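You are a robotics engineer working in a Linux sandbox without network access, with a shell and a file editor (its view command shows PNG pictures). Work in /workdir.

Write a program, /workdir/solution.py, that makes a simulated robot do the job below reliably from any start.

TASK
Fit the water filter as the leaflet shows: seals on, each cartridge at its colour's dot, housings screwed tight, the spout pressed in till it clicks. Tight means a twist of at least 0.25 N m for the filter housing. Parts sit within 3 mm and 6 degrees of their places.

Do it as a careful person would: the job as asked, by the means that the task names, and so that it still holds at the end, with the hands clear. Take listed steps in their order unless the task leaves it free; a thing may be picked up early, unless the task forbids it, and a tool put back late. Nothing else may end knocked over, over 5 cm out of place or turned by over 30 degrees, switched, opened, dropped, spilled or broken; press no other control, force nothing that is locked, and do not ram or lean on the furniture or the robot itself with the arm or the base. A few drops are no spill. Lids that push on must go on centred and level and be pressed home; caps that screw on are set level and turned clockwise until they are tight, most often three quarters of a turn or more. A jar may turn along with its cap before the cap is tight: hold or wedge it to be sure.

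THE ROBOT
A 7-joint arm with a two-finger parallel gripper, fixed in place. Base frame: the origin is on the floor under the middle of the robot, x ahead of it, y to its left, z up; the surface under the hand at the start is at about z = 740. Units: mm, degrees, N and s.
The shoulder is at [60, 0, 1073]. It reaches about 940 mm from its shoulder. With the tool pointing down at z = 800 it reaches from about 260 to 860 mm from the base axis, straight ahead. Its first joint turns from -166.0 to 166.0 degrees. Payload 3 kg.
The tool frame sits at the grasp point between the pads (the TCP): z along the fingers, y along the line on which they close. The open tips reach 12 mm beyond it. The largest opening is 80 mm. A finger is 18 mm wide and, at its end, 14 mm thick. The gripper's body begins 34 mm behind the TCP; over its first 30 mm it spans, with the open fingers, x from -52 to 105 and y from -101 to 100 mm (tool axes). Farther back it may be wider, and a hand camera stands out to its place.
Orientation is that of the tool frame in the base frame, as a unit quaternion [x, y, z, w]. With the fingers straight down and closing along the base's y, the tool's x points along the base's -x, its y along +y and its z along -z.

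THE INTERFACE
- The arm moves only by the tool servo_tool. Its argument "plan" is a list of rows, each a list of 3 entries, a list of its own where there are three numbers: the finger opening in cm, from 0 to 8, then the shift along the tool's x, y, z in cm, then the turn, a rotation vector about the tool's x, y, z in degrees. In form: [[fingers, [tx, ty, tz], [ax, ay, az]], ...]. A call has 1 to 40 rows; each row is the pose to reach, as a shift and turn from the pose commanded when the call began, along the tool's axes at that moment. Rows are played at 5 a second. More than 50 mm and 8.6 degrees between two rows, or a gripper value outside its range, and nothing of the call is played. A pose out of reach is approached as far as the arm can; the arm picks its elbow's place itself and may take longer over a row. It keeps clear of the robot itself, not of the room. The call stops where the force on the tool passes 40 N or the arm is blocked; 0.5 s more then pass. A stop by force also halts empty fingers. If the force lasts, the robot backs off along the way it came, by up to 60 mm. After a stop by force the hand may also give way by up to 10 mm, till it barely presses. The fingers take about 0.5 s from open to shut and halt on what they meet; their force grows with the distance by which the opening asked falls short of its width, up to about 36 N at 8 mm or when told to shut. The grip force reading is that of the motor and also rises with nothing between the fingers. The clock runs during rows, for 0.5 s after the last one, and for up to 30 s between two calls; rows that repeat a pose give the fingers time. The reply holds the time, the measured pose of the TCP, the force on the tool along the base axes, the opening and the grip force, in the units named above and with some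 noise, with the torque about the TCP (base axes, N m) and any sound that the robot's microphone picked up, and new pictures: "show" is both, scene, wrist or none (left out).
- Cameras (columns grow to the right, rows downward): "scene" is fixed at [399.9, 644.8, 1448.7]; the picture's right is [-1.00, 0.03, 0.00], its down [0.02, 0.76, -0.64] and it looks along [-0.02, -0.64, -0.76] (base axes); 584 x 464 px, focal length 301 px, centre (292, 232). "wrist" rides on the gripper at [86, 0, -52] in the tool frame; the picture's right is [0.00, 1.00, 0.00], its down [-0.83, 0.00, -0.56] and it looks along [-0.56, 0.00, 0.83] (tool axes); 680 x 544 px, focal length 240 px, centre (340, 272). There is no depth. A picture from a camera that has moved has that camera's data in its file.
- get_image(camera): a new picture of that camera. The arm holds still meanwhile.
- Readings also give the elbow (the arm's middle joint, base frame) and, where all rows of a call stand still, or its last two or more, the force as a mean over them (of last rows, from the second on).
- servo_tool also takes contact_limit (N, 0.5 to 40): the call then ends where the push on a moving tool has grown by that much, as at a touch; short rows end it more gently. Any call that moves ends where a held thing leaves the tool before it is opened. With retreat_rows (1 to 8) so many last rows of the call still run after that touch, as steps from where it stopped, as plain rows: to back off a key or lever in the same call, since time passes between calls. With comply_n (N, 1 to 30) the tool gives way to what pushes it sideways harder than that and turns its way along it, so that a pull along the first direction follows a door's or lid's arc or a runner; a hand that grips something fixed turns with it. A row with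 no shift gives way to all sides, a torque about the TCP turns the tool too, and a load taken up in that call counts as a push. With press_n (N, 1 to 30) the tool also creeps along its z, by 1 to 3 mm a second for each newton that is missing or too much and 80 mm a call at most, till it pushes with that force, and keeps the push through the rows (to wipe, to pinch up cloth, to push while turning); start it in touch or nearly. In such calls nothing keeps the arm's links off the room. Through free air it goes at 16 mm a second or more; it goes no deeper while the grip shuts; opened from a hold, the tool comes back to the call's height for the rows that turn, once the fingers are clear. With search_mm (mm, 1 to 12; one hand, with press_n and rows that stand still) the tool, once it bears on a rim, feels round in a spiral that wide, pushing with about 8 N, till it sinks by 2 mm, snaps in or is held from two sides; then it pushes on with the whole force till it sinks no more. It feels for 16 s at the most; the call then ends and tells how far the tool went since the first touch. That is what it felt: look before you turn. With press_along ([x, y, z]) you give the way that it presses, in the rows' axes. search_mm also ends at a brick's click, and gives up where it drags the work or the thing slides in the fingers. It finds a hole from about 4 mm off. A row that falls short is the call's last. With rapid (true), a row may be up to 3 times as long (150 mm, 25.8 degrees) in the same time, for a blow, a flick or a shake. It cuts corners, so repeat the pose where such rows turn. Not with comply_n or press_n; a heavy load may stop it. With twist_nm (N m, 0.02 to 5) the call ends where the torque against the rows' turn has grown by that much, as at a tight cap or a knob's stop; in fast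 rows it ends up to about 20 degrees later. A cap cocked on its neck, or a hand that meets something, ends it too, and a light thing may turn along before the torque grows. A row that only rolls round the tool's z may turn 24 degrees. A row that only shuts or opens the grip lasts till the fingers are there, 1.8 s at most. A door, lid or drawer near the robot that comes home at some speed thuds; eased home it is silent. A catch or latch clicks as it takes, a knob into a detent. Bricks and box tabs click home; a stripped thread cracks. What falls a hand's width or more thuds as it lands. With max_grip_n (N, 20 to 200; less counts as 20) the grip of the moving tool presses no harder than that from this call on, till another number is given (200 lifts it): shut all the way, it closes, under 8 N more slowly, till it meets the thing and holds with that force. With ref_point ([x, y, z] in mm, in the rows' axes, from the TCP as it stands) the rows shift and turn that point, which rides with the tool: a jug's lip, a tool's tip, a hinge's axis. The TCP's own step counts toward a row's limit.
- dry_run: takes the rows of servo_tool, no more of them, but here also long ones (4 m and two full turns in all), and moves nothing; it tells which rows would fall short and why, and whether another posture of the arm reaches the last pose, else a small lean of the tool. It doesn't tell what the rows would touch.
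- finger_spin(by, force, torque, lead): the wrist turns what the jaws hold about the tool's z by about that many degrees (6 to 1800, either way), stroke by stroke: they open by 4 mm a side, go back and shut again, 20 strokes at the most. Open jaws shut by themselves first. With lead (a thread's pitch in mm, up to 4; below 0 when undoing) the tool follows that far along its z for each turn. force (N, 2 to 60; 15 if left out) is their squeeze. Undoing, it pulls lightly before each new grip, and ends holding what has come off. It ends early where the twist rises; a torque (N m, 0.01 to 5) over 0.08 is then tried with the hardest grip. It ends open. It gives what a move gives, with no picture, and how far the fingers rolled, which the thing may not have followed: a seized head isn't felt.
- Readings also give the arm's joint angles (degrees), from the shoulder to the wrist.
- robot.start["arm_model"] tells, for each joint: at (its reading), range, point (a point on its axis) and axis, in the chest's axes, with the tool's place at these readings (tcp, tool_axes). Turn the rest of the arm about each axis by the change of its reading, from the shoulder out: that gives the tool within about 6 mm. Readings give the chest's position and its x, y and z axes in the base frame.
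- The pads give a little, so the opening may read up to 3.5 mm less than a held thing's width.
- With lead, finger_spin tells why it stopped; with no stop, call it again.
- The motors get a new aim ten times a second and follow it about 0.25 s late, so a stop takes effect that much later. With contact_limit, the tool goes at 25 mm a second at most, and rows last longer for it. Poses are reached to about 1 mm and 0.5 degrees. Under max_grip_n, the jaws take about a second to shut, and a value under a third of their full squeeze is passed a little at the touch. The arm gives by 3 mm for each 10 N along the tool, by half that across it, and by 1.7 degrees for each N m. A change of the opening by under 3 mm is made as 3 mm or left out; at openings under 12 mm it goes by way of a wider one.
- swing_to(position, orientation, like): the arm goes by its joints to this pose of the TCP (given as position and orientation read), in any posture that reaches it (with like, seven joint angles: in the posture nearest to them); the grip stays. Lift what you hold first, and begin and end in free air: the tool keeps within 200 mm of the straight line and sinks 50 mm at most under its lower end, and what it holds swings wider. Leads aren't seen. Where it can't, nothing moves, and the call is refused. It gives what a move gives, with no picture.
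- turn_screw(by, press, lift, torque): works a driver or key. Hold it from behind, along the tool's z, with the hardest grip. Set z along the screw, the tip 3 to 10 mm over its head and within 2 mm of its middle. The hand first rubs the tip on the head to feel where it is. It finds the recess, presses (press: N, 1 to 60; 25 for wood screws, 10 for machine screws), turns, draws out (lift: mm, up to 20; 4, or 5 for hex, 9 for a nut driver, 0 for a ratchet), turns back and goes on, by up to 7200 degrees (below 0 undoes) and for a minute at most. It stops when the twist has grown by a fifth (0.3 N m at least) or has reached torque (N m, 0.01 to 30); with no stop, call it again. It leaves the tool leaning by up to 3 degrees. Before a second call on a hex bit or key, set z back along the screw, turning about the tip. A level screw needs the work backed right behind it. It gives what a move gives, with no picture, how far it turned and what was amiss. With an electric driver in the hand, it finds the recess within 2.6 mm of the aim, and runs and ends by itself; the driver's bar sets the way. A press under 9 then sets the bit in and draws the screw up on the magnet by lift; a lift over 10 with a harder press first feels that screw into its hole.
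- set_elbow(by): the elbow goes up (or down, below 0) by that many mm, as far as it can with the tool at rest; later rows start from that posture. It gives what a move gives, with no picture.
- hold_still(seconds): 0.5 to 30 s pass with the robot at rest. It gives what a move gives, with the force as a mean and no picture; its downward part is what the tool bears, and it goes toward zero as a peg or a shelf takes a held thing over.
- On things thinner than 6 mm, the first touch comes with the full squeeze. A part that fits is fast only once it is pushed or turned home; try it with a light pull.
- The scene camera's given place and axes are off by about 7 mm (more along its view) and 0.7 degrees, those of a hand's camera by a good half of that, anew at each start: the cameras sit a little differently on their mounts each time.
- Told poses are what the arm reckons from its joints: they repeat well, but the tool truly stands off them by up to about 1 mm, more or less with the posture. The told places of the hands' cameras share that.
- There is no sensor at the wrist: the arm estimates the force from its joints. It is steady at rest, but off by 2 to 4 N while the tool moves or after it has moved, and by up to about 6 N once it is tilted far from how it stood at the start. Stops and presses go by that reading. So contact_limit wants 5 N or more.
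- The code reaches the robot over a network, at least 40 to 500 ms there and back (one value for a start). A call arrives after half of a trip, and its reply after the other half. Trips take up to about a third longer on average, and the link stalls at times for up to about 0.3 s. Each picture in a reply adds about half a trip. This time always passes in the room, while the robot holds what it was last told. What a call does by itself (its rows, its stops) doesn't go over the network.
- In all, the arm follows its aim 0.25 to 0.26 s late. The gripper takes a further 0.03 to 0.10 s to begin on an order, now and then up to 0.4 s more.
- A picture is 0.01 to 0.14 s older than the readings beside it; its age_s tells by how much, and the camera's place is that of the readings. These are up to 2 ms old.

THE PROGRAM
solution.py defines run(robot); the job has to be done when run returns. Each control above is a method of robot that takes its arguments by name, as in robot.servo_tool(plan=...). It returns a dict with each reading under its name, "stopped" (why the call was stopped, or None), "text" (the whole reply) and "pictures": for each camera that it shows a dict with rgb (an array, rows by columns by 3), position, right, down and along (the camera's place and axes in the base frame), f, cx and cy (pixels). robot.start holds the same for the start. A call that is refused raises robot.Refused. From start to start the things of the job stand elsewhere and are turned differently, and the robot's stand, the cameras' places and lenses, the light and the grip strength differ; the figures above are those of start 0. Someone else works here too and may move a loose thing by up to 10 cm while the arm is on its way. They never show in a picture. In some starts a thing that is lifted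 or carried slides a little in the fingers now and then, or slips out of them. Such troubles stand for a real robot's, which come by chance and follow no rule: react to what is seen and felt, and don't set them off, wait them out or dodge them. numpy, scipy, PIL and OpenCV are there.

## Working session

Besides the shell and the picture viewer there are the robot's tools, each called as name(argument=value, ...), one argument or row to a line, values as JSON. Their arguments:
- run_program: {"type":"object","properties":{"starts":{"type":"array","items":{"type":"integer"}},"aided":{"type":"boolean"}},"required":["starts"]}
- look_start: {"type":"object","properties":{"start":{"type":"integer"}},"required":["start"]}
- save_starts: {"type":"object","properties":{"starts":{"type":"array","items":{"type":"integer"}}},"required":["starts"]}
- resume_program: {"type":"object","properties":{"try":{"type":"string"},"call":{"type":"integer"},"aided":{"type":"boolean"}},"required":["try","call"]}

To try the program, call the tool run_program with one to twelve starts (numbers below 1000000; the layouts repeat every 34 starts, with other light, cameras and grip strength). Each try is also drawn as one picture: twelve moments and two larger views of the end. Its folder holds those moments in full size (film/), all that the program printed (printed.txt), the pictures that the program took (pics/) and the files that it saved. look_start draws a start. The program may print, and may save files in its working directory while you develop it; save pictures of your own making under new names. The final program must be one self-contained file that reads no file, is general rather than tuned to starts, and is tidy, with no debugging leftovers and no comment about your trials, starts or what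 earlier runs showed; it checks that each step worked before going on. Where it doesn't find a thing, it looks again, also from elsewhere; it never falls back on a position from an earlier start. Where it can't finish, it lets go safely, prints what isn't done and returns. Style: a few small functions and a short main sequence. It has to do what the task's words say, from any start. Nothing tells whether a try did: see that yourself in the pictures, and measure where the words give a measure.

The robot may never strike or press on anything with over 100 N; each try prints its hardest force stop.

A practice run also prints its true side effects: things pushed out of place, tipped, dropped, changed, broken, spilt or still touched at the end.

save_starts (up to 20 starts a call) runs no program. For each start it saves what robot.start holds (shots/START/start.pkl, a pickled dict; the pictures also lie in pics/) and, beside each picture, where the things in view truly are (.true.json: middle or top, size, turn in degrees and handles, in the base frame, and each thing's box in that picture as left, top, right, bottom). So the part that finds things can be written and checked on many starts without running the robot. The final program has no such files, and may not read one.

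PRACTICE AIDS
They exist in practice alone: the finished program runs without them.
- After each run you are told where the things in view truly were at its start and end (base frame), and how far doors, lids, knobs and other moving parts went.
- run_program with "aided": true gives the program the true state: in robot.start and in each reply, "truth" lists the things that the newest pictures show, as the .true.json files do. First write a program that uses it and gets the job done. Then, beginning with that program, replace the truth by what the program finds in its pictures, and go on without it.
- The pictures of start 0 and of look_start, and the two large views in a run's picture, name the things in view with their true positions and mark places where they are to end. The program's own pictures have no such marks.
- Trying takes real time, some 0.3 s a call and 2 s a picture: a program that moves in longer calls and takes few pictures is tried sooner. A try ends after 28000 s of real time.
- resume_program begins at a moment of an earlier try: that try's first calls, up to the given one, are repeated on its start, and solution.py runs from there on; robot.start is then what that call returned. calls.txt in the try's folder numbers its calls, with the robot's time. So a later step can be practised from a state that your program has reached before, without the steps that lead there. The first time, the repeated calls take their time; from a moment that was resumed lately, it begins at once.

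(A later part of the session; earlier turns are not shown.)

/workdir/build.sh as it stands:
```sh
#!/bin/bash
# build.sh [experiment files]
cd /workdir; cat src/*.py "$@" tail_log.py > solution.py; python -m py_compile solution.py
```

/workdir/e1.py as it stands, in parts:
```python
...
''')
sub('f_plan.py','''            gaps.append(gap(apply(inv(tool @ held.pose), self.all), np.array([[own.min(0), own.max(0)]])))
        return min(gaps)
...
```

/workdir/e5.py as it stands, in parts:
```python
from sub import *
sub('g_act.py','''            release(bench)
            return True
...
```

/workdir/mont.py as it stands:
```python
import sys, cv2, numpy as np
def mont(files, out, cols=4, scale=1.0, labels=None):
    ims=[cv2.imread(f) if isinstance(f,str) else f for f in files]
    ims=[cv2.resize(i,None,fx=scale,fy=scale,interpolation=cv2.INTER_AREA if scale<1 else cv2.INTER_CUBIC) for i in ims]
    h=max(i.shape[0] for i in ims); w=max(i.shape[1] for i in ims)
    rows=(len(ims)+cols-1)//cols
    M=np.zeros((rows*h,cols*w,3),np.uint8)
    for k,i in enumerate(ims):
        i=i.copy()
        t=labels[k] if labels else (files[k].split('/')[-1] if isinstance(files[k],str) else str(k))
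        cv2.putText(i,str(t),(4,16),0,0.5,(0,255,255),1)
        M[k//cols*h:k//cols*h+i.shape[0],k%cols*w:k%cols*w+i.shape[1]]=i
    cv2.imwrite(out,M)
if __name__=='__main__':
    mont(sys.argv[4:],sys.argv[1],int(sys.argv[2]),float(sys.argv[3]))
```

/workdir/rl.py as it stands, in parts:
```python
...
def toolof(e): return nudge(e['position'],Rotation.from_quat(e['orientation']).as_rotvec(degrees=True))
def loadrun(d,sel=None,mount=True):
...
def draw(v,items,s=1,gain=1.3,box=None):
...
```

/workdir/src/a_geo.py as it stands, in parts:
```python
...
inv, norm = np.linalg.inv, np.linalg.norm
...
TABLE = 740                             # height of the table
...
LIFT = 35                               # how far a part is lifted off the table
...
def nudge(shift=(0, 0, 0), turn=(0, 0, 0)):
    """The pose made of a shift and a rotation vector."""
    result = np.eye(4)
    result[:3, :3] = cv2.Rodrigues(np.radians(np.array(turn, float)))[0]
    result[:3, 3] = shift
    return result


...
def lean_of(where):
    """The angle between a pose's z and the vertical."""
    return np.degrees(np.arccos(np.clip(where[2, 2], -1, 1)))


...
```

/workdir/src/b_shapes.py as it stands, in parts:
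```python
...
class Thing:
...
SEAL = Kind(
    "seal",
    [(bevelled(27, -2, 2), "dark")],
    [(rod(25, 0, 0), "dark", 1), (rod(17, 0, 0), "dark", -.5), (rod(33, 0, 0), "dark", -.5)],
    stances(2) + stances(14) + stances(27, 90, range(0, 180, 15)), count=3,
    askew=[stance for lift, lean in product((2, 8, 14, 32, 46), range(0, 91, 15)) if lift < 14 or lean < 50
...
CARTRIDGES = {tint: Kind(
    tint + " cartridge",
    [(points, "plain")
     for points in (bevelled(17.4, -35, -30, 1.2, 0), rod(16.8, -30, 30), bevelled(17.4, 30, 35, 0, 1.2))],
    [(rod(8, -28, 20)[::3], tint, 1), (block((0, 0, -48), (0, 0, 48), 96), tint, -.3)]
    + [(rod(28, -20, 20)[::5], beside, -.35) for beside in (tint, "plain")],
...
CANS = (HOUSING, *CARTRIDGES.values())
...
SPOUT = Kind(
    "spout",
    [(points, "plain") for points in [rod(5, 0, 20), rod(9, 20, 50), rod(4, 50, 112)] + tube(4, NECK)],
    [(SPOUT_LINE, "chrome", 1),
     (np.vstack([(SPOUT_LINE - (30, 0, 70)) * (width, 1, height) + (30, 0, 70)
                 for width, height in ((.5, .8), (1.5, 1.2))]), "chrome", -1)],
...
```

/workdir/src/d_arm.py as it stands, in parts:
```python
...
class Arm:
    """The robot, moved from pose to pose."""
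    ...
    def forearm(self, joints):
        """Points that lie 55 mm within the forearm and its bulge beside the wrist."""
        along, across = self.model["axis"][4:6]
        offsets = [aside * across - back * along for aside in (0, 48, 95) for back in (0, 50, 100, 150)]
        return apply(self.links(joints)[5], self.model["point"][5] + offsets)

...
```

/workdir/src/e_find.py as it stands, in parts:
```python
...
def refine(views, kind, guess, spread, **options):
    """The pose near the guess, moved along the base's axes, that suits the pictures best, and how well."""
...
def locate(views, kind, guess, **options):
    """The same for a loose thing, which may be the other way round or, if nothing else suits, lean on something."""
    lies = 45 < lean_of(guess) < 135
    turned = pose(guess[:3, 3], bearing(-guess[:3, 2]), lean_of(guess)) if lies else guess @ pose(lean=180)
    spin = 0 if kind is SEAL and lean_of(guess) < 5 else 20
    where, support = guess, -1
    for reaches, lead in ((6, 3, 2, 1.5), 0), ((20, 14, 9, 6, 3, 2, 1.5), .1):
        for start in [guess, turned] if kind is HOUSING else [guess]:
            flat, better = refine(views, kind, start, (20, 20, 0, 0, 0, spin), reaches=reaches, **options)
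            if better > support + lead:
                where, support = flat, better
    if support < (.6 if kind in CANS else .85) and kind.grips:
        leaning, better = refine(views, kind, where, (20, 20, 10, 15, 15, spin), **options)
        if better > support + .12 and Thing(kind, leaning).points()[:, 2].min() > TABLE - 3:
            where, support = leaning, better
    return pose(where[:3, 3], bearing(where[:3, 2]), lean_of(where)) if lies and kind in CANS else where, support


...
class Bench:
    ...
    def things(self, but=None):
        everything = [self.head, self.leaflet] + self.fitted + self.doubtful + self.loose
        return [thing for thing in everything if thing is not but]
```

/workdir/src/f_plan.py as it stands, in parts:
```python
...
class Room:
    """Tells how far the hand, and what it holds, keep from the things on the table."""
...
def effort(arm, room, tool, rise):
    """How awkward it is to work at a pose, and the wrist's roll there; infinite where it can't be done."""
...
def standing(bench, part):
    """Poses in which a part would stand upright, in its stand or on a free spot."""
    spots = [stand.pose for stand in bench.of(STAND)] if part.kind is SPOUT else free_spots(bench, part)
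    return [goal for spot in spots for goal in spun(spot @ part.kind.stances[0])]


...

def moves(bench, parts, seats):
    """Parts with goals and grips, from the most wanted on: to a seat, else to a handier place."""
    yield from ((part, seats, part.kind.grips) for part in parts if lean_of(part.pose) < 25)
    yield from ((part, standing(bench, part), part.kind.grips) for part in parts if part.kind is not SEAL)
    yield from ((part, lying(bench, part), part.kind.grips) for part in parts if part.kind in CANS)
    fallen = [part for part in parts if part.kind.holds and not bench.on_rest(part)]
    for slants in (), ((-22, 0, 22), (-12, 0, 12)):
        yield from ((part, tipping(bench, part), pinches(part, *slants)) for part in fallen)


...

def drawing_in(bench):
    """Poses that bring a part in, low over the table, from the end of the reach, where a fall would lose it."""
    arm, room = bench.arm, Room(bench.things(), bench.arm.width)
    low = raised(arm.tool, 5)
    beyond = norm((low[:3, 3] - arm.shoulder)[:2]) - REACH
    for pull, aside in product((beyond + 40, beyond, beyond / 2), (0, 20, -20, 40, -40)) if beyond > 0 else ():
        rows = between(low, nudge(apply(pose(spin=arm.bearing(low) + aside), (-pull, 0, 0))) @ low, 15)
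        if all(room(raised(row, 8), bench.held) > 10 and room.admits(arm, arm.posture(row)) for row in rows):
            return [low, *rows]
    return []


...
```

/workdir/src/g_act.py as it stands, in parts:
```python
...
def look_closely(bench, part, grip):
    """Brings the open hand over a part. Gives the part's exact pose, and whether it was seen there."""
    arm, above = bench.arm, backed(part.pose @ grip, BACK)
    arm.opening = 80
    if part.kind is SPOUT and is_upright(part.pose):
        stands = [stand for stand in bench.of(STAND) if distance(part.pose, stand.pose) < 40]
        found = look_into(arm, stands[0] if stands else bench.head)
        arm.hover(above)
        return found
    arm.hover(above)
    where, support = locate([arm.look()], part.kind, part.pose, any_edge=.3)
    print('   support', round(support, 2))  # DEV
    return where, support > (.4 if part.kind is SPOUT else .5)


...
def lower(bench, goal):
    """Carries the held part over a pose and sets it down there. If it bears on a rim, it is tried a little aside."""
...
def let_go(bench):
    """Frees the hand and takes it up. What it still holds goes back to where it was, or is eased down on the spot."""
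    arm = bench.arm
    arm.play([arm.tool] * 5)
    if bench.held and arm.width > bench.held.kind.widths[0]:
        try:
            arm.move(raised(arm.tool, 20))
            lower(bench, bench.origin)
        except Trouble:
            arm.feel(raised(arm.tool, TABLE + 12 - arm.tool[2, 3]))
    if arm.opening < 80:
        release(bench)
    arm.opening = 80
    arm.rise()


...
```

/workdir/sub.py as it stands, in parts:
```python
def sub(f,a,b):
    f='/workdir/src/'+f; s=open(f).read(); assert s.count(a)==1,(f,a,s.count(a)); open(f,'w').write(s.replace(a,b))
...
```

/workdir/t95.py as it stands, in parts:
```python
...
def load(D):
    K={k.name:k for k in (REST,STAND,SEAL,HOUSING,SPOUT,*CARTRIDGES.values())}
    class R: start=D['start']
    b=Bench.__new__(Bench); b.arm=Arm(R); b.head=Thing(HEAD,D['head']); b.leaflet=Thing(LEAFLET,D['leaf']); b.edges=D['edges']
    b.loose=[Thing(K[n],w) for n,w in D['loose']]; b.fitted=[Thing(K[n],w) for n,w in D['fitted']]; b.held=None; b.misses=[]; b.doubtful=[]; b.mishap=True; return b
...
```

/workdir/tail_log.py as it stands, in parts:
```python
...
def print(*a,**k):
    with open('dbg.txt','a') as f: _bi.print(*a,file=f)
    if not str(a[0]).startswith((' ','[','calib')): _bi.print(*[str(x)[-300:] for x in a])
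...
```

```bash
cd /workdir; export OMP_NUM_THREADS=1 OPENBLAS_NUM_THREADS=1; cat > t102.py <<'E'
from rl import *
L,V=loadrun('runs/040_start285',lambda k,n,N: n in (163,266) or 470<n<490)
ims=[]
class R: start=pickle.load(open('lay.pkl','rb'))[13]['start']
arm=Arm(R)
for n in (168,271,336,340,341,342,344):
    J=np.array(L['log'][n-1]['joint angles']); print(n,'forearm low',arm.forearm(J)[:,2].min()-55-TABLE, arm.forearm(J)[arm.forearm(J)[:,2].argmin()])
K=CARTRIDGES['black']
for v in V:
    if v.n==163: k=CARTRIDGES['white']; g=nudge((647.6,672.9,775))
    elif v.n==266: k=K; g=nudge((703.05,591.5,775))
    else: continue
    out=[]
    for reaches in (6,3,2,1.5),(20,14,9,6,3,2,1.5):
        w,s=refine([v],k,g,(20,20,0,0,0,20),reaches=reaches,any_edge=.3); print(v.n,w[:3,3],s); out.append(w)
    w,s=locate([v],k,g,any_edge=.3); print(' loc',w[:3,3],lean_of(w),s)
    for x in (g,out[0],w):
        sh=type('S',(),{'pieces':k.pieces})
        ims.append(draw(v,[(sh,x)],s=3,gain=1.5,box=(260,170,420,330)))
mont(ims,'m.png',3)
E
timeout 550 python t102.py
```

```text
168 forearm low 61.77498586812203 [442.83 553.88 856.77]
271 forearm low 77.90958944666522 [489.59 505.55 872.91]
336 forearm low 254.89533776132384 [ 752.85  192.37 1049.9 ]
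340 forearm low 69.06171017011536 [559.98 392.92 864.06]
341 forearm low 97.97222349242327 [649.56 353.56 892.97]
342 forearm low 47.681217213563855 [628.66 355.97 842.68]
344 forearm low 48.66316440209198 [627.67 356.07 843.66]
163 [648.36 673.92 775.  ] 0.7864077669902912
163 [648.36 673.93 775.  ] 0.7788461538461539
 loc [648.36 673.92 775.  ] 0.0 0.7864077669902912
266 [704.07 592.66 775.  ] 0.5428571428571428
266 [704.07 592.66 775.  ] 0.5769230769230769
 loc [704.07 592.66 775.  ] 0.0 0.5428571428571428
```

View /workdir/m.png

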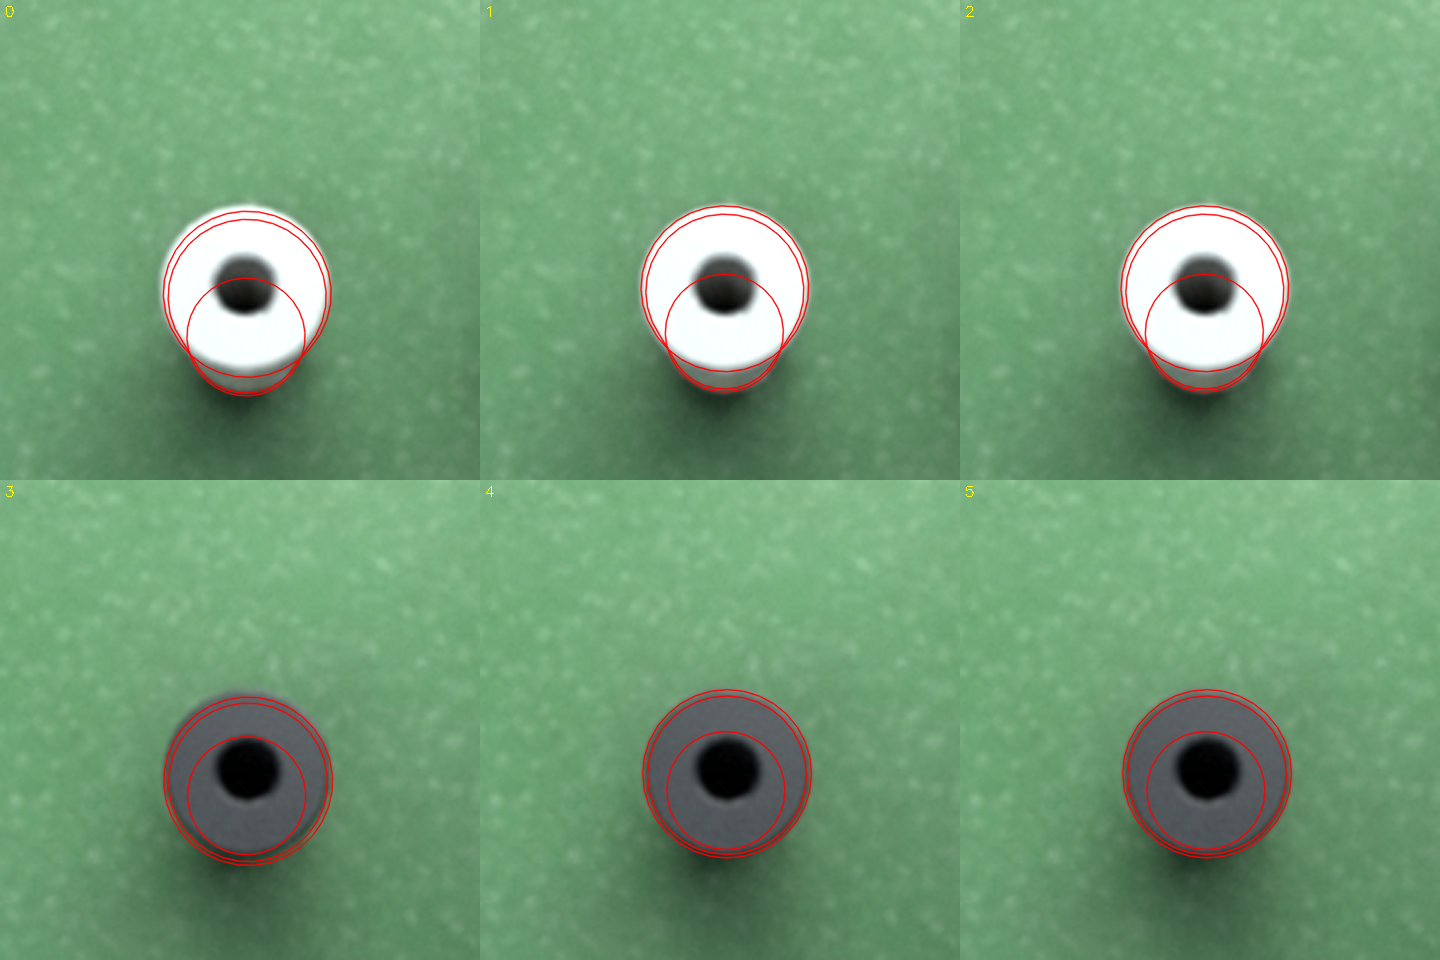

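```bash
cd /workdir; export OMP_NUM_THREADS=1 OPENBLAS_NUM_THREADS=1; cat > t101.py <<'E'
from rl import *
L=pickle.load(open(sys.argv[1]+'/log.pkl','rb'))
for n in range(int(sys.argv[2]),int(sys.argv[3])):
    e=L['log'][n-1]; t=toolof(e)
    print(n, np.round(e['position'],1), 'z',t[:3,2].round(2), 'J',np.round(e['joint angles']).astype(int), 'F',np.round(e['force']).astype(int), e['width'], (e['stopped'] or '')[:70])
E
timeout 550 python t101.py runs/040_start183 76 92; grep -h -A2 'support 0.[0-5]' runs/03[789]*/dbg.txt runs/040*/dbg.txt | grep -v '^--' | cut -c1-120 | grep -v carry | head -70; grep -c 'passed its limit' runs/03[789]*/dbg.txt runs/040*/dbg.txt | grep -v ':0'
```

```text
76 [717.9 326.4 960.2] z [-0.  0. -1.] J [  27   40    0   76    0   64 -145] F [-1  0  0] 80.0 
77 [718.5 326.9 838.8] z [-0.  0. -1.] J [  26   49    1   78   -1   52 -145] F [-1  0 -1] 80.0 
78 [718.5 327.  839.1] z [-0.  0. -1.] J [  26   49    1   78   -1   52 -145] F [-1  0 -1] 80.0 
79 [719.8 326.9 809.9] z [-0. -0. -1.] J [  26   52    1   77   -1   50 -145] F [0 1 2] 32.3 
80 [718.9 326.2 809.5] z [ 0.01  0.   -1.  ] J [  26   52    1   78   -1   49 -145] F [1 2 1] 20.3 
81 [720.1 325.3 809.7] z [-0. -0. -1.] J [  26   52    1   78   -1   50 -144] F [0 2 0] 20.3 
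82 [719.1 326.3 808.9] z [-0.01  0.   -1.  ] J [  25   53    1   77   -1   50 -145] F [0 1 1] 20.3 
83 [719.8 326.3 764.4] z [ 0.  0. -1.] J [  25   57    1   76   -2   47 -144] F [-1  1  1] 20.3 
84 [719.8 326.2 764.4] z [ 0.  0. -1.] J [  25   57    1   76   -2   46 -145] F [-1  1  1] 20.3 
85 [718.7 326.2 765.6] z [-0. -0. -1.] J [  26   57    1   76   -2   47 -144] F [-1  1  0] 20.3 
86 [719.6 327.  764.5] z [-0.  0. -1.] J [  25   58    2   75   -2   47 -145] F [0 1 0] 20.3 stopped in row 1: the force on the tool passed its limit at 40 N (the 
87 [719.7 327.3 764.3] z [-0.  0. -1.] J [  25   58    2   75   -2   47 -145] F [-1  0  0] 20.3 
88 [719.7 327.3 764.3] z [-0.  0. -1.] J [  25   58    2   75   -2   47 -145] F [-1  0  0] 20.3 
89 [719.7 327.3 764.3] z [-0.  0. -1.] J [  25   58    2   75   -2   47 -145] F [0 0 0] 36.3 
90 [719.5 326.4 839.2] z [-0.  0. -1.] J [  24   50    2   78   -2   52 -144] F [-1  2 -1] 36.3 
91 [719.9 326.3 960.1] z [-0.  0. -1.] J [  23   40    4   76   -3   64 -144] F [0 2 0] 79.7 
   support 0.12
   take housing [ 720.87 -351.68  767.2 ] moved [-2.3  -0.52  0.  ] 
A try failed: the housing is not where it was
   support 0.17
   take housing [ 566.35 -190.28  767.2 ] moved [0.86 0.14 0.  ] 
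A try failed: the housing is not where it was
   support 0.0
   take housing [497.82 114.78 767.2 ] moved [0. 0. 0.] 
A try failed: the housing is not where it was
   support 0.59
   take black cartridge [750.51 539.96 775.  ] moved [1.04 0.62 0.  ] 
   support 0.19
   take housing [ 499.83 -309.98  767.2 ] moved [-2.25  0.54  0.  ] 
A try failed: the housing is not where it was
   support 0.54
   take white cartridge [729.69 520.1  775.  ] moved [ 0.49 -0.47  0.  ] 
   support 0.0
   take housing [ 651.78 -292.28  790.  ] moved [0. 0. 0.] 
A try failed: the housing is not where it was
   support 0.19
   take housing [ 504.49 -122.36  790.  ] moved [1.7  1.93 0.  ] 
A try failed: the housing is not where it was
   support 0.0
   take housing [ 614.2  -190.19  767.2 ] moved [0. 0. 0.] 
A try failed: the housing is not where it was
   support 0.23
   take housing [453.   214.18 767.2 ] moved [4.25 8.27 0.  ] 
A try failed: the housing is not where it was
   support 0.0
   take housing [ 651.35 -292.6   790.  ] moved [0. 0. 0.] 
A try failed: the housing is not where it was
runs/037_start153/dbg.txt:1
runs/038_start169/dbg.txt:1
runs/038_start170/dbg.txt:1
runs/038_start172/dbg.txt:1
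runs/039_start176/dbg.txt:1
runs/039_start179/dbg.txt:1
runs/040_start183/dbg.txt:2
runs/040_start206/dbg.txt:1
runs/040_start227/dbg.txt:1
```

```bash
cd /workdir; grep -B3 -A1 '#.*passed its limit' runs/03[789]*/dbg.txt runs/040*/dbg.txt | grep -v 'carry\|choose' | cut -c1-170
```

```text
runs/037_start153/dbg.txt-   inspect seal [-0.44 -0.36  8.38] 15.6 1.0 
runs/037_start153/dbg.txt-   pushed [0.05 6.96 2.1 ] [-3.1, -3.6, 9.4]
runs/037_start153/dbg.txt-   inspect seal [ 0.25 -0.82  8.17] 14.3 0.95 
runs/037_start153/dbg.txt:   #89 servo_tool [697.8 132.7 798.3] 62.0 stopped in row 4: the force on the tool passed its limit at 40 N (the readings are from af 
runs/037_start153/dbg.txt-   pushed [-0.18 12.22 12.3 ] [1.8, -0.7, 1.6]
--
runs/038_start169/dbg.txt-   held [-1.54  0.48  0.25 -0.02  0.49  0.15] 0.64 0.62 
runs/038_start169/dbg.txt-   #337 servo_tool [637.5 -94.8 869.4] 52.8 stopped in row 12: the force on the tool changed by as much as was asked; the commanded po 
runs/038_start169/dbg.txt-   lowered [ 0.9   0.67 -0.74] [2.6, -0.4, -0.4] 
runs/038_start169/dbg.txt:   #339 finger_spin [637.8 -94.8 864. ] 52.8 the force on the tool passed its limit at 40 N (the readings are from after the stop); the 
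runs/038_start169/dbg.txt-   #340 finger_spin [637.6 -94.  864.1] 67.3 the twist at the wrist rose to the torque asked for 
--
runs/038_start170/dbg.txt-   take housing [710.46 -88.89 767.2 ] moved [ 0.14 -0.42  0.  ] 
runs/038_start170/dbg.txt-   held [-0.37 -0.31  0.42  0.   -0.12  0.23] 0.95 0.98 
runs/038_start170/dbg.txt:   #216 servo_tool [ 557.1 -173.7  768.5] 55.0 stopped in row 10: the force on the tool passed its limit at 40 N (the readings are from a 
runs/038_start170/dbg.txt-   lowered [ 0.02 -0.55 -0.23] [1.5, -2.2, 0.7] 
--
runs/038_start172/dbg.txt-   take housing [ 419.67 -446.47  790.  ] moved [-0.11 -0.72  0.  ] 
runs/038_start172/dbg.txt-   held [-0.11  0.36 -0.08  0.38  0.23 -0.16] 0.75 0.76 
runs/038_start172/dbg.txt:   #312 servo_tool [ 691.6 -210.6  869.7] 52.1 stopped in row 12: the force on the tool passed its limit at 40 N (the readings are from a 
runs/038_start172/dbg.txt-   lowered [ 0.   -0.56 -0.01] [1.4, -1.1, 2.7] 
--
runs/039_start176/dbg.txt-   lowered [ 0.6   0.36 -1.5 ] [-1.0, -1.1, 6.1] 
runs/039_start176/dbg.txt-   inspect seal [0.36 0.29 8.13] 15.4 1.0 
runs/039_start176/dbg.txt:   #80 servo_tool [637.  203.5 797.8] 61.5 stopped in row 5: the force on the tool passed its limit at 40 N (the readings are from af 
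runs/039_start176/dbg.txt-   pushed [ 0.27 12.41 11.8 ] [0.6, -0.3, 0.8]
--
runs/039_start179/dbg.txt-   take seal [729.62 395.38 754.  ] moved [1.34 0.23 0.  ] 
runs/039_start179/dbg.txt-   lowered [ 0.26  0.54 -1.4 ] [-2.1, -2.6, 5.3] 
runs/039_start179/dbg.txt:   #81 servo_tool [636.3 264.5 798.3] 7.7 stopped in row 2: the force on the tool passed its limit at 40 N (the readings are from af 
runs/039_start179/dbg.txt-   inspect seal [-0.37 -0.38  6.65] 14.6 1.0 
--
runs/040_start183/dbg.txt-   support 0.95
runs/040_start183/dbg.txt-   take seal [715.87 301.89 754.  ] moved [ 1.3  -0.95  0.  ] 
runs/040_start183/dbg.txt:   #86 servo_tool [719.6 327.  764.5] 20.3 stopped in row 1: the force on the tool passed its limit at 40 N (the readings are from af 
runs/040_start183/dbg.txt-A try failed: stopped in row 1: the force on the tool passed its limit at 40 N (the readings are from after the stop); the commanded pose is now
--
runs/040_start206/dbg.txt-   #65 servo_tool [ 706.3 -189.7  799.4] 5.4 stopped in row 10: the force on the tool changed by as much as was asked; the commanded po 
runs/040_start206/dbg.txt-   lowered [0.51 0.27 1.02] [1.0, 0.7, 0.3] 
runs/040_start206/dbg.txt-   inspect seal [0.39 0.42 7.78] 16.3 1.0 
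runs/040_start206/dbg.txt:   #78 servo_tool [ 702.1 -203.6  797.8] 61.9 stopped in row 4: the force on the tool passed its limit at 40 N (the readings are from af 
runs/040_start206/dbg.txt-   pushed [-0.88 12.3  11.8 ] [-0.4, 1.2, 0.3]
--
runs/040_start227/dbg.txt-   take housing [462.82  21.87 767.2 ] moved [-0.78  0.46  0.  ] 
runs/040_start227/dbg.txt-   held [-0.2   0.34  0.16] [ 0.03 -0.06 -0.05] 0.59 0.57 
runs/040_start227/dbg.txt:   #107 servo_tool [506.6  10.2 767.9] 54.7 stopped in row 9: the force on the tool passed its limit at 40 N (the readings are from af 
runs/040_start227/dbg.txt-   lowered [-0.68  0.91 -0.11] [-2.4, -0.6, 1.3] 
```

```bash
cd /workdir; export OMP_NUM_THREADS=1 OPENBLAS_NUM_THREADS=1; cp -r src src_backup_040; python - <<'E'
from sub import *
sub('e_find.py','''    if support < (.6 if kind in CANS else .85) and kind.grips:
''','''    if kind.grips and support < (.85 if kind not in CANS else .6 if lean_of(guess) > 5 else .4):
''')
sub('g_act.py','''    return where, support > (.4 if part.kind is SPOUT else .5)
''','''    return where, support > (.5 if part.kind is SEAL else .4)
''')
sub('f_plan.py','''def moves(bench, parts, seats):
    """Parts with goals and grips, from the most wanted on: to a seat, else to a handier place."""
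    yield from ((part, seats, part.kind.grips) for part in parts if lean_of(part.pose) < 25)
''','''def fitting_grips(kind):
    """The grips in which a part may go to its seat: the camera has to see a cartridge's or a housing's side."""
    return [grip for grip in kind.grips if kind not in CANS or lean_of(grip) > 149]


def moves(bench, parts, seats):
    """Parts with goals and grips, from the most wanted on: to a seat, else to a handier place."""
    yield from ((part, seats, fitting_grips(part.kind)) for part in parts if lean_of(part.pose) < 25)
''')
sub('f_plan.py','''def drawing_in(bench):''','''def place_aside(bench):
    """Where the held part is best put down again: a seal or the spout where it was, another part on a free spot."""
    arm, held = bench.arm, bench.held
    room = Room(bench.things(), arm.width + 16)
    goals = standing(bench, Thing(held.kind, arm.tool @ held.pose)) if held.kind in CANS else []
    return min([bench.origin, *goals], key=lambda goal: effort(arm, room, goal @ inv(held.pose), LIFT)[0])


def drawing_in(bench):''')
sub('g_act.py','''    """Frees the hand and takes it up. What it still holds goes back to where it was, or is eased down on the spot."""''','''    """Frees the hand and takes it up. What it still holds is put aside, or else eased down on the spot."""''')
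sub('g_act.py','lower(bench, bench.origin)','lower(bench, place_aside(bench))')
E
sed -i 's/^    return re.sub(r. .d+.*$/    return " |".join(out)+" %.0fs"%(time.time()-t0)/' plan.py; tail -8 plan.py | head -3; timeout 570 python plan.py 12 > plan_out.txt; python - <<'E'
import re
for l in open('/workdir/plan_out.txt'):
    p=l.strip().split(' |'); 
    c=[x for x in p[1:] if x[:3] in('whi','bla','ora') or x.startswith('!!') or x.startswith('PUSH')]
    h=[x for x in p[1:] if x[:3]=='hou']
    print(p[0],len(c),len(h),' | '.join(re.sub(r'/\d+/\d+','',x) for x in c),'||',' | '.join(re.sub(r'/\d+/\d+','',x[4:]) for x in h[-3:]))
E
```

```text
                bring(b,kind,goals); b.fitted.append(Thing(kind,seat))
            except Trouble as t: out.append('!!'+str(t)[:16]); todo.append((kind,seat))
    return " |".join(out)+" %.0fs"%(time.time()-t0)
0 3 7 whi 0 0 0 | bla 0 0 0 | ora 0 0 0 || 0 0 0 | 0 0 0 | 0 0 0 15s
1 3 7 whi 0 0 0 | bla 0 0 0 | ora 0 0 0 || 0 0 0 | 0 0 0 | 0 0 0 16s
2 3 6 whi 8 0 0 | bla 37 30 30 | ora 1 0 0 || 0 0 0 | 0 0 0 | 0 0 0 18s
3 3 9 whi 0 0 0 | bla 21 15 15 | ora 0 0 0 || 0 0 0 | 0 0 0 | 0 0 0 43s
4 3 7 whi 0 0 0 | bla 0 0 0 | ora 0 0 0 || 0 0 0 | 1 0 0 | 1 0 0 27s
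5 3 8 whi 0 0 0 | bla 0 0 0 | ora 0 0 0 || 0 0 0 | 0 0 0 | 0 0 0 24s
6 3 7 whi 0 0 0 | bla 0 0 0 | ora 3 0 0 || 0 0 0 | 0 0 0 | 0 0 0 24s
7 3 9 whi 0 0 0 | bla 4 0 0 | ora 1 0 0 || 0 0 0 | 0 0 0 | 0 0 0 27s
8 3 8 whi 0 0 0 | bla 0 0 0 | ora 0 0 0 || 0 0 0 | 0 0 0 | 0 0 0 22s
9 3 7 whi 0 0 0 | bla 6 0 0 | ora 1 0 0 || 0 0 0 | 0 0 0 | 0 0 0 24s
10 3 8 whi 0 0 0 | bla 0 0 0 | ora 1 0 0 || 0 0 0 | 0 0 0 | 0 0 0 21s
11 4 5 PUSH -102 h46 t0 | whi 0 0 0 | bla 19 0 0 | ora 0 0 0 || 0 0 0 | 16 15 15 | 0 0 0 41s
12 3 9 whi 0 0 0 | bla 1 0 0 | ora 0 0 0 || 0 0 0 | 0 0 0 | 0 0 0 28s
13 4 6 whi 79 44 44 | whi 0 0 0 | bla 57 30 30 | ora 0 0 0 || 0 0 0 | 0 0 0 | 0 0 0 18s
14 3 8 whi 0 0 0 | bla 20 15 15 | ora 10 0 0 || 0 0 0 | 0 0 0 | 0 0 0 22s
15 3 9 whi 0 0 0 | bla 0 0 0 | ora 0 0 0 || 0 0 0 | 0 0 0 | 1 0 0 36s
16 3 8 whi 16 15 15 | bla 0 0 0 | ora 0 0 0 || 0 0 0 | 1 0 0 | 0 0 0 20s
17 3 9 whi 16 15 15 | bla 35 30 30 | ora 0 0 0 || 0 0 0 | 0 0 0 | 0 0 0 32s
18 3 8 whi 0 0 0 | bla 24 15 15 | ora 1 0 0 || 0 0 0 | 0 0 0 | 0 0 0 18s
19 3 6 whi 1 0 0 | bla 0 0 0 | ora 2 0 0 || 1 0 0 | 0 0 0 | 0 0 0 10s
20 3 5 whi 0 0 0 | bla 24 15 15 | ora 0 0 0 || 2 0 0 | 0 0 0 | 0 0 0 9s
21 3 6 whi 0 0 0 | bla 0 0 0 | ora 0 0 0 || 0 0 0 | 0 0 0 | 0 0 0 16s
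22 3 7 whi 0 0 0 | bla 0 0 0 | ora 0 0 0 || 0 0 0 | 0 0 0 | 0 0 0 12s
23 3 9 whi 0 0 0 | bla 37 30 30 | ora 0 0 0 || 0 0 0 | 0 0 0 | 0 0 0 37s
24 4 7 PUSH -40 h46 t0 | whi 0 0 0 | bla 0 0 0 | ora 0 0 0 || 0 0 0 | 0 0 0 | 0 0 0 24s
25 3 9 whi 0 0 0 | bla 19 14 15 | ora 0 0 0 || 0 0 0 | 0 0 0 | 0 0 0 29s
26 3 6 whi 32 30 30 | bla 61 30 30 | ora 0 0 0 || 0 0 0 | 0 0 0 | 0 0 0 20s
27 3 6 whi 0 0 0 | bla 16 15 15 | ora 2 0 0 || 0 0 0 | 0 0 0 | 0 0 0 19s
28 4 6 PUSH -102 h46 t0 | whi 0 0 0 | bla 3 0 0 | ora 1 0 0 || 0 0 0 | 0 0 0 | 0 0 0 53s
29 3 7 whi 39 30 30 | bla 5 0 0 | ora 0 0 0 || 0 0 0 | 0 0 0 | 0 0 0 19s
30 3 6 whi 0 0 0 | bla 1 0 0 | ora 2 0 0 || 0 0 0 | 0 0 0 | 34 30 30 19s
31 4 7 whi 0 0 0 | bla 62 37 37 | bla 0 0 0 | ora 0 0 0 || 0 0 0 | 0 0 0 | 0 0 0 24s
32 3 7 whi 0 0 0 | bla 15 15 15 | ora 0 0 0 || 0 0 0 | 0 0 0 | 0 0 0 12s
33 3 8 whi 0 0 0 | bla 0 0 0 | ora 1 0 0 || 0 0 0 | 0 0 0 | 0 0 0 22s
```

```bash
cd /workdir; ./build.sh; python -c "print([(s,s%34) for s in (319,332,337,308,323,329,335,353,366,371,336,317)])"
```

```text
[(319, 13), (332, 26), (337, 31), (308, 2), (323, 17), (329, 23), (335, 29), (353, 13), (366, 26), (371, 31), (336, 30), (317, 11)]
```

run_program(
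  starts=[319,332,337,308,323,329,335,353,366,371,336,317],
)

```text
start 319: the program ran to its end; ended at 1611 s after 714 calls; force stops 0; side effects: none; picture: runs/041_start319/film.png
truly, at the start (base frame, mm): black seal middle [768.0, 454.0, 754.0], turned -109.0 degrees; white cartridge middle [648.0, 675.0, 775.0], turned 20.0 degrees; black seal middle [742.0, 378.0, 754.0], turned -109.0 degrees; black cartridge middle [705.0, 594.0, 775.0], turned 120.0 degrees; black seal middle [715.0, 303.0, 754.0], turned -109.0 degrees; orange cartridge middle [530.0, 583.0, 775.0], turned -159.0 degrees; filter housing middle [453.0, 81.0, 767.0], turned 73.0 degrees; filter housing middle [618.0, -139.0, 767.0], turned -135.0 degrees; filter housing middle [717.0, -4.0, 767.0], turned -128.0 degrees; spout middle [749.0, 113.0, 818.0], turned 2.0 degrees; spout stand middle [748.0, 142.0, 754.0], turned -88.0 degrees
truly, at the end (base frame, mm): black seal middle [638.0, 375.0, 772.0], turned -106.0 degrees; white cartridge middle [638.0, 376.0, 821.0], turned -103.0 degrees; black seal middle [638.0, 291.0, 772.0], turned -119.0 degrees; black cartridge middle [637.0, 290.0, 821.0], turned 174.0 degrees; black seal middle [638.0, 204.0, 772.0], turned -120.0 degrees; orange cartridge middle [633.0, 458.0, 758.0], turned -110.0 degrees; filter housing middle [437.0, 261.0, 790.0], turned -30.0 degrees; filter housing middle [601.0, -207.0, 790.0], turned -91.0 degrees; spout middle [749.0, 113.0, 818.0], turned 2.0 degrees; spout stand middle [748.0, 142.0, 754.0], turned -88.0 degrees; seal rest middle [744.0, 385.0, 746.0], turned -109.0 degrees; leaflet middle [929.0, 265.0, 873.0], turned -89.0 degrees
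A try failed: stopped in row 11: the held thing left the tool; the commanded pose is now the measured one
A try failed: there is no way to take the orange cartridge
A try failed: there is no way to take the orange cartridge
A try failed: there is no way to take the orange cartridge
A try failed: there is no way to take the orange cartridge
A try failed: there is no way to take the orange cartridge
A try failed: there is no way to take the orange cartridge
A try failed: there is no way to take the orange cartridge
A try failed: there is no way to take the orange cartridge
A try failed: there is no way to take the orange cartridge
A try failed: there is no way to take the orange cartridge
A try failed: there is no way to take the orange cartridge
Not done: cartridges, housings, spout (too many tries failed)

start 332: the program ran to its end; ended at 1173 s after 483 calls; force stops 2, the hardest at 40 N; side effects: none; picture: runs/041_start332/film.png
truly, at the start (base frame, mm): black seal middle [768.0, 449.0, 754.0], turned -95.0 degrees; white cartridge middle [522.0, 716.0, 775.0], turned 136.0 degrees; black seal middle [761.0, 369.0, 754.0], turned -95.0 degrees; black cartridge middle [751.0, 540.0, 775.0], turned -47.0 degrees; black seal middle [755.0, 289.0, 754.0], turned -95.0 degrees; orange cartridge middle [516.0, 512.0, 775.0], turned 102.0 degrees; filter housing middle [433.0, 145.0, 767.0], turned 178.0 degrees; filter housing middle [687.0, -31.0, 767.0], turned -55.0 degrees; filter housing middle [660.0, 77.0, 790.0], turned -60.0 degrees; spout middle [732.0, 153.0, 818.0], turned 1.0 degrees
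truly, at the end (base frame, mm): white cartridge middle [638.0, 425.0, 821.0], turned 100.0 degrees; black cartridge middle [637.0, 340.0, 821.0], turned -147.0 degrees; orange cartridge middle [637.0, 255.0, 821.0], turned 87.0 degrees; filter housing middle [638.0, 340.0, 825.0], turned 154.0 degrees; filter housing middle [638.0, 255.0, 825.0], turned -39.0 degrees; filter housing middle [638.0, 425.0, 825.0], turned -26.0 degrees; spout middle [610.0, 185.0, 841.0], turned -90.0 degrees; spout stand middle [731.0, 182.0, 754.0], turned -88.0 degrees; seal rest middle [760.0, 368.0, 746.0], turned -95.0 degrees; leaflet middle [914.0, 270.0, 873.0], turned -89.0 degrees
A try failed: the housing is not where it was
A try failed: the white cartridge is not home

start 337: the program ran to its end; ended at 1291 s after 521 calls; force stops 0; side effects: none; picture: runs/041_start337/film.png
truly, at the start (base frame, mm): black seal middle [842.0, -198.0, 754.0], turned -136.0 degrees; white cartridge middle [791.0, -9.0, 775.0], turned -149.0 degrees; black seal middle [784.0, -254.0, 754.0], turned -136.0 degrees; black cartridge middle [929.0, -158.0, 775.0], turned 100.0 degrees; black seal middle [727.0, -309.0, 754.0], turned -136.0 degrees; orange cartridge middle [686.0, 28.0, 775.0], turned -44.0 degrees; filter housing middle [371.0, -351.0, 767.0], turned -11.0 degrees; filter housing middle [409.0, -552.0, 767.0], turned 0.0 degrees; filter housing middle [485.0, -412.0, 767.0], turned -150.0 degrees; spout middle [633.0, -444.0, 818.0], turned -42.0 degrees
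truly, at the end (base frame, mm): white cartridge middle [752.0, -150.0, 821.0], turned -151.0 degrees; black cartridge middle [692.0, -210.0, 821.0], turned 61.0 degrees; orange cartridge middle [632.0, -271.0, 821.0], turned -77.0 degrees; filter housing middle [631.0, -271.0, 825.0], turned -20.0 degrees; filter housing middle [692.0, -211.0, 825.0], turned -94.0 degrees; filter housing middle [752.0, -151.0, 825.0], turned -65.0 degrees; spout middle [562.0, -300.0, 841.0], turned -135.0 degrees; spout stand middle [653.0, -422.0, 754.0], turned -132.0 degrees; seal rest middle [784.0, -254.0, 746.0], turned -136.0 degrees
A try failed: the seal slipped out of the fingers
A try failed: the housing is not where it was
A try failed: the black cartridge is not home

start 308: the program ran to its end; ended at 836 s after 329 calls; force stops 1, the hardest at 40 N; side effects: none; picture: runs/041_start308/film.png
truly, at the start (base frame, mm): black seal middle [833.0, -225.0, 754.0], turned -132.0 degrees; white cartridge middle [845.0, -34.0, 775.0], turned 66.0 degrees; black seal middle [779.0, -285.0, 754.0], turned -132.0 degrees; black cartridge middle [911.0, -83.0, 775.0], turned 88.0 degrees; black seal middle [726.0, -344.0, 754.0], turned -132.0 degrees; orange cartridge middle [680.0, -45.0, 775.0], turned 5.0 degrees; filter housing middle [447.0, -280.0, 767.0], turned 57.0 degrees; filter housing middle [419.0, -447.0, 790.0], turned -145.0 degrees; filter housing middle [526.0, -542.0, 767.0], turned 67.0 degrees; spout middle [608.0, -432.0, 818.0], turned -60.0 degrees; spout stand middle [634.0, -417.0, 754.0], turned -150.0 degrees
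truly, at the end (base frame, mm): white cartridge middle [752.0, -151.0, 821.0], turned 59.0 degrees; black cartridge middle [692.0, -211.0, 821.0], turned 156.0 degrees; orange cartridge middle [632.0, -271.0, 821.0], turned -12.0 degrees; filter housing middle [752.0, -151.0, 825.0], turned -69.0 degrees; filter housing middle [692.0, -211.0, 825.0], turned -113.0 degrees; filter housing middle [631.0, -271.0, 825.0], turned -100.0 degrees; spout middle [562.0, -300.0, 841.0], turned -135.0 degrees; spout stand middle [634.0, -416.0, 754.0], turned -149.0 degrees; seal rest middle [776.0, -284.0, 746.0], turned -132.0 degrees; leaflet middle [872.0, -435.0, 873.0], turned -136.0 degrees

start 323: the program ran to its end; ended at 1371 s after 628 calls; force stops 0; side effects: none; picture: runs/041_start323/film.png
truly, at the start (base frame, mm): black seal middle [808.0, 278.0, 754.0], turned -89.0 degrees; white cartridge middle [772.0, 405.0, 775.0], turned 21.0 degrees; black seal middle [810.0, 198.0, 754.0], turned -89.0 degrees; black cartridge middle [740.0, 289.0, 775.0], turned 127.0 degrees; black seal middle [811.0, 118.0, 754.0], turned -89.0 degrees; orange cartridge middle [608.0, 427.0, 775.0], turned -134.0 degrees; filter housing middle [620.0, -105.0, 767.0], turned 40.0 degrees; filter housing middle [720.0, -264.0, 767.0], turned 47.0 degrees; filter housing middle [762.0, -132.0, 767.0], turned 0.0 degrees; spout middle [805.0, -37.0, 818.0], turned 2.0 degrees
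truly, at the end (base frame, mm): 
A try failed: stopped in row 14: the held thing left the tool; the commanded pose is now the measured one
A try failed: stopped in row 1: the held thing left the tool; the commanded pose is now the measured one
A try failed: the housing is not where it was

start 329: the program ran to its end; ended at 1030 s after 395 calls; force stops 0; side effects: none; picture: runs/041_start329/film.png
truly, at the start (base frame, mm): black seal middle [772.0, 404.0, 754.0], turned -90.0 degrees; white cartridge middle [567.0, 522.0, 775.0], turned 126.0 degrees; black seal middle [772.0, 324.0, 754.0], turned -90.0 degrees; black cartridge middle [711.0, 550.0, 775.0], turned 161.0 degrees; black seal middle [772.0, 244.0, 754.0], turned -90.0 degrees; orange cartridge middle [427.0, 431.0, 775.0], turned -47.0 degrees; filter housing middle [463.0, 21.0, 767.0], turned -143.0 degrees; filter housing middle [682.0, -143.0, 767.0], turned -16.0 degrees; filter housing middle [692.0, 2.0, 767.0], turned -84.0 degrees; spout middle [758.0, 104.0, 818.0], turned 0.0 degrees; spout stand middle [758.0, 134.0, 754.0], turned -90.0 degrees
truly, at the end (base frame, mm): white cartridge middle [639.0, 375.0, 821.0], turned 115.0 degrees; black cartridge middle [638.0, 290.0, 821.0], turned 176.0 degrees; orange cartridge middle [638.0, 205.0, 821.0], turned -69.0 degrees; filter housing middle [638.0, 205.0, 825.0], turned -36.0 degrees; filter housing middle [638.0, 290.0, 825.0], turned -24.0 degrees; filter housing middle [638.0, 375.0, 825.0], turned -36.0 degrees; spout middle [610.0, 135.0, 841.0], turned -90.0 degrees; spout stand middle [758.0, 133.0, 754.0], turned -90.0 degrees; seal rest middle [774.0, 326.0, 746.0], turned -90.0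 degrees

start 335: the program ran to its end; ended at 844 s after 347 calls; force stops 0; side effects: none; picture: runs/041_start335/film.png
truly, at the start (base frame, mm): black seal middle [757.0, 314.0, 754.0], turned -89.0 degrees; white cartridge middle [729.0, 519.0, 775.0], turned -22.0 degrees; black seal middle [758.0, 234.0, 754.0], turned -89.0 degrees; black cartridge middle [726.0, 413.0, 775.0], turned -96.0 degrees; black seal middle [760.0, 154.0, 754.0], turned -89.0 degrees; orange cartridge middle [451.0, 378.0, 775.0], turned -156.0 degrees; filter housing middle [489.0, -145.0, 767.0], turned 30.0 degrees; filter housing middle [740.0, -238.0, 767.0], turned -107.0 degrees; filter housing middle [665.0, -108.0, 767.0], turned -156.0 degrees; spout middle [758.0, -2.0, 818.0], turned -2.0 degrees; seal rest middle [758.0, 234.0, 746.0], turned -89.0 degrees
truly, at the end (base frame, mm): white cartridge middle [638.0, 275.0, 821.0], turned -86.0 degrees; black cartridge middle [638.0, 190.0, 821.0], turned -111.0 degrees; orange cartridge middle [638.0, 106.0, 821.0], turned 174.0 degrees; filter housing middle [638.0, 275.0, 825.0], turned -27.0 degrees; filter housing middle [638.0, 190.0, 825.0], turned -64.0 degrees; filter housing middle [638.0, 105.0, 825.0], turned -61.0 degrees; spout middle [610.0, 35.0, 841.0], turned -90.0 degrees; spout stand middle [759.0, 28.0, 754.0], turned -92.0 degrees; seal rest middle [758.0, 233.0, 746.0], turned -89.0 degrees; leaflet middle [918.0, 142.0, 873.0], turned -93.0 degrees

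start 353: the program ran to its end; ended at 1358 s after 518 calls; force stops 0; side effects: none; picture: runs/041_start353/film.png
truly, at the start (base frame, mm): black seal middle [768.0, 454.0, 754.0], turned -109.0 degrees; white cartridge middle [648.0, 675.0, 775.0], turned 20.0 degrees; black seal middle [742.0, 378.0, 754.0], turned -109.0 degrees; black cartridge middle [705.0, 594.0, 775.0], turned 120.0 degrees; black seal middle [715.0, 303.0, 754.0], turned -109.0 degrees; orange cartridge middle [530.0, 583.0, 775.0], turned -159.0 degrees; filter housing middle [453.0, 81.0, 767.0], turned 73.0 degrees; filter housing middle [618.0, -139.0, 767.0], turned -135.0 degrees; filter housing middle [717.0, -4.0, 767.0], turned -128.0 degrees; spout middle [749.0, 113.0, 818.0], turned 2.0 degrees
truly, at the end (base frame, mm): 
A try failed: stopped in row 8: the held thing left the tool; the commanded pose is now the measured one
A try failed: the orange cartridge has slid far in the fingers

start 366: the program ran to its end; ended at 997 s after 431 calls; force stops 0; side effects: none; picture: runs/041_start366/film.png
truly, at the start (base frame, mm): black seal middle [768.0, 449.0, 754.0], turned -95.0 degrees; white cartridge middle [522.0, 716.0, 775.0], turned 136.0 degrees; black seal middle [761.0, 369.0, 754.0], turned -95.0 degrees; black cartridge middle [751.0, 540.0, 775.0], turned -47.0 degrees; black seal middle [755.0, 289.0, 754.0], turned -95.0 degrees; orange cartridge middle [516.0, 512.0, 775.0], turned 102.0 degrees; filter housing middle [433.0, 145.0, 767.0], turned 178.0 degrees; filter housing middle [687.0, -31.0, 767.0], turned -55.0 degrees; filter housing middle [660.0, 77.0, 790.0], turned -60.0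 degrees; spout middle [732.0, 153.0, 818.0], turned 1.0 degrees
truly, at the end (base frame, mm): white cartridge middle [638.0, 425.0, 821.0], turned 113.0 degrees; black cartridge middle [637.0, 340.0, 821.0], turned -150.0 degrees; orange cartridge middle [638.0, 255.0, 821.0], turned 73.0 degrees; filter housing middle [638.0, 340.0, 825.0], turned -153.0 degrees; filter housing middle [638.0, 255.0, 825.0], turned -45.0 degrees; filter housing middle [638.0, 425.0, 825.0], turned -40.0 degrees; spout middle [610.0, 185.0, 841.0], turned -90.0 degrees; spout stand middle [731.0, 182.0, 754.0], turned -89.0 degrees; seal rest middle [761.0, 369.0, 746.0], turned -95.0 degrees; leaflet middle [914.0, 270.0, 873.0], turned -89.0 degrees
A try failed: stopped in row 11: the held thing left the tool; the commanded pose is now the measured one

start 371: the program ran to its end; ended at 920 s after 360 calls; force stops 0; side effects: none; picture: runs/041_start371/film.png
truly, at the start (base frame, mm): black seal middle [842.0, -199.0, 754.0], turned -136.0 degrees; white cartridge middle [791.0, -9.0, 775.0], turned -149.0 degrees; black seal middle [784.0, -254.0, 754.0], turned -136.0 degrees; black cartridge middle [929.0, -158.0, 775.0], turned 100.0 degrees; black seal middle [727.0, -309.0, 754.0], turned -136.0 degrees; orange cartridge middle [686.0, 28.0, 775.0], turned -44.0 degrees; filter housing middle [371.0, -351.0, 767.0], turned -11.0 degrees; filter housing middle [409.0, -552.0, 767.0], turned 0.0 degrees; filter housing middle [485.0, -412.0, 767.0], turned -150.0 degrees; spout middle [633.0, -444.0, 818.0], turned -42.0 degrees; spout stand middle [653.0, -422.0, 754.0], turned -132.0 degrees
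truly, at the end (base frame, mm): white cartridge middle [752.0, -151.0, 821.0], turned -169.0 degrees; black cartridge middle [692.0, -211.0, 821.0], turned 33.0 degrees; orange cartridge middle [632.0, -271.0, 821.0], turned -69.0 degrees; filter housing middle [692.0, -211.0, 825.0], turned -76.0 degrees; filter housing middle [631.0, -271.0, 825.0], turned -108.0 degrees; filter housing middle [752.0, -151.0, 825.0], turned -82.0 degrees; spout middle [562.0, -300.0, 841.0], turned -135.0 degrees; spout stand middle [653.0, -422.0, 754.0], turned -133.0 degrees; seal rest middle [784.0, -254.0, 746.0], turned -136.0 degrees

start 336: the program ran to its end; ended at 1117 s after 416 calls; force stops 0; side effects: none; picture: runs/041_start336/film.png
truly, at the start (base frame, mm): black seal middle [39.0, 803.0, 754.0], turned -9.0 degrees; white cartridge middle [-119.0, 635.0, 775.0], turned 90.0 degrees; black seal middle [118.0, 792.0, 754.0], turned -9.0 degrees; black cartridge middle [-51.0, 750.0, 775.0], turned 124.0 degrees; black seal middle [197.0, 780.0, 754.0], turned -9.0 degrees; orange cartridge middle [32.0, 598.0, 775.0], turned -26.0 degrees; filter housing middle [376.0, 446.0, 767.0], turned 94.0 degrees; filter housing middle [488.0, 618.0, 767.0], turned 116.0 degrees; filter housing middle [468.0, 735.0, 790.0], turned 9.0 degrees; spout middle [354.0, 793.0, 818.0], turned 88.0 degrees
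truly, at the end (base frame, mm): white cartridge middle [75.0, 688.0, 821.0], turned 75.0 degrees; black cartridge middle [160.0, 688.0, 821.0], turned 130.0 degrees; orange cartridge middle [246.0, 688.0, 821.0], turned -30.0 degrees; filter housing middle [160.0, 688.0, 825.0], turned 17.0 degrees; filter housing middle [75.0, 688.0, 825.0], turned 0.0 degrees; filter housing middle [245.0, 688.0, 825.0], turned 33.0 degrees; spout middle [315.0, 660.0, 841.0], turned -1.0 degrees; spout stand middle [325.0, 795.0, 754.0], turned -4.0 degrees; seal rest middle [116.0, 792.0, 746.0], turned -9.0 degrees; leaflet middle [148.0, 977.0, 873.0], turned 1.0 degrees
A try failed: the housing is not where it was

start 317: the program ran to its end; ended at 1314 s after 533 calls; force stops 0; side effects: none; picture: runs/041_start317/film.png
truly, at the start (base frame, mm): black seal middle [846.0, -197.0, 754.0], turned -128.0 degrees; white cartridge middle [833.0, 28.0, 775.0], turned 25.0 degrees; black seal middle [797.0, -260.0, 754.0], turned -128.0 degrees; black cartridge middle [848.0, -98.0, 775.0], turned -129.0 degrees; black seal middle [747.0, -323.0, 754.0], turned -128.0 degrees; orange cartridge middle [671.0, 19.0, 775.0], turned 52.0 degrees; filter housing middle [509.0, -252.0, 767.0], turned -121.0 degrees; filter housing middle [394.0, -408.0, 767.0], turned -84.0 degrees; filter housing middle [562.0, -477.0, 790.0], turned -118.0 degrees; spout middle [642.0, -419.0, 818.0], turned -47.0 degrees
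truly, at the end (base frame, mm): white cartridge middle [752.0, -151.0, 821.0], turned 8.0 degrees; black cartridge middle [691.0, -211.0, 821.0], turned -149.0 degrees; orange cartridge middle [632.0, -271.0, 821.0], turned 35.0 degrees; filter housing middle [752.0, -151.0, 825.0], turned 48.0 degrees; filter housing middle [631.0, -271.0, 825.0], turned -91.0 degrees; filter housing middle [692.0, -211.0, 825.0], turned -108.0 degrees; spout middle [562.0, -300.0, 841.0], turned -135.0 degrees; spout stand middle [663.0, -398.0, 754.0], turned -137.0 degrees; seal rest middle [794.0, -262.0, 746.0], turned -128.0 degrees; leaflet middle [819.0, -480.0, 873.0], turned -138.0 degrees
A try failed: stopped in row 1: the held thing left the tool; the commanded pose is now the measured one
A try failed: there is no free way for the part
```

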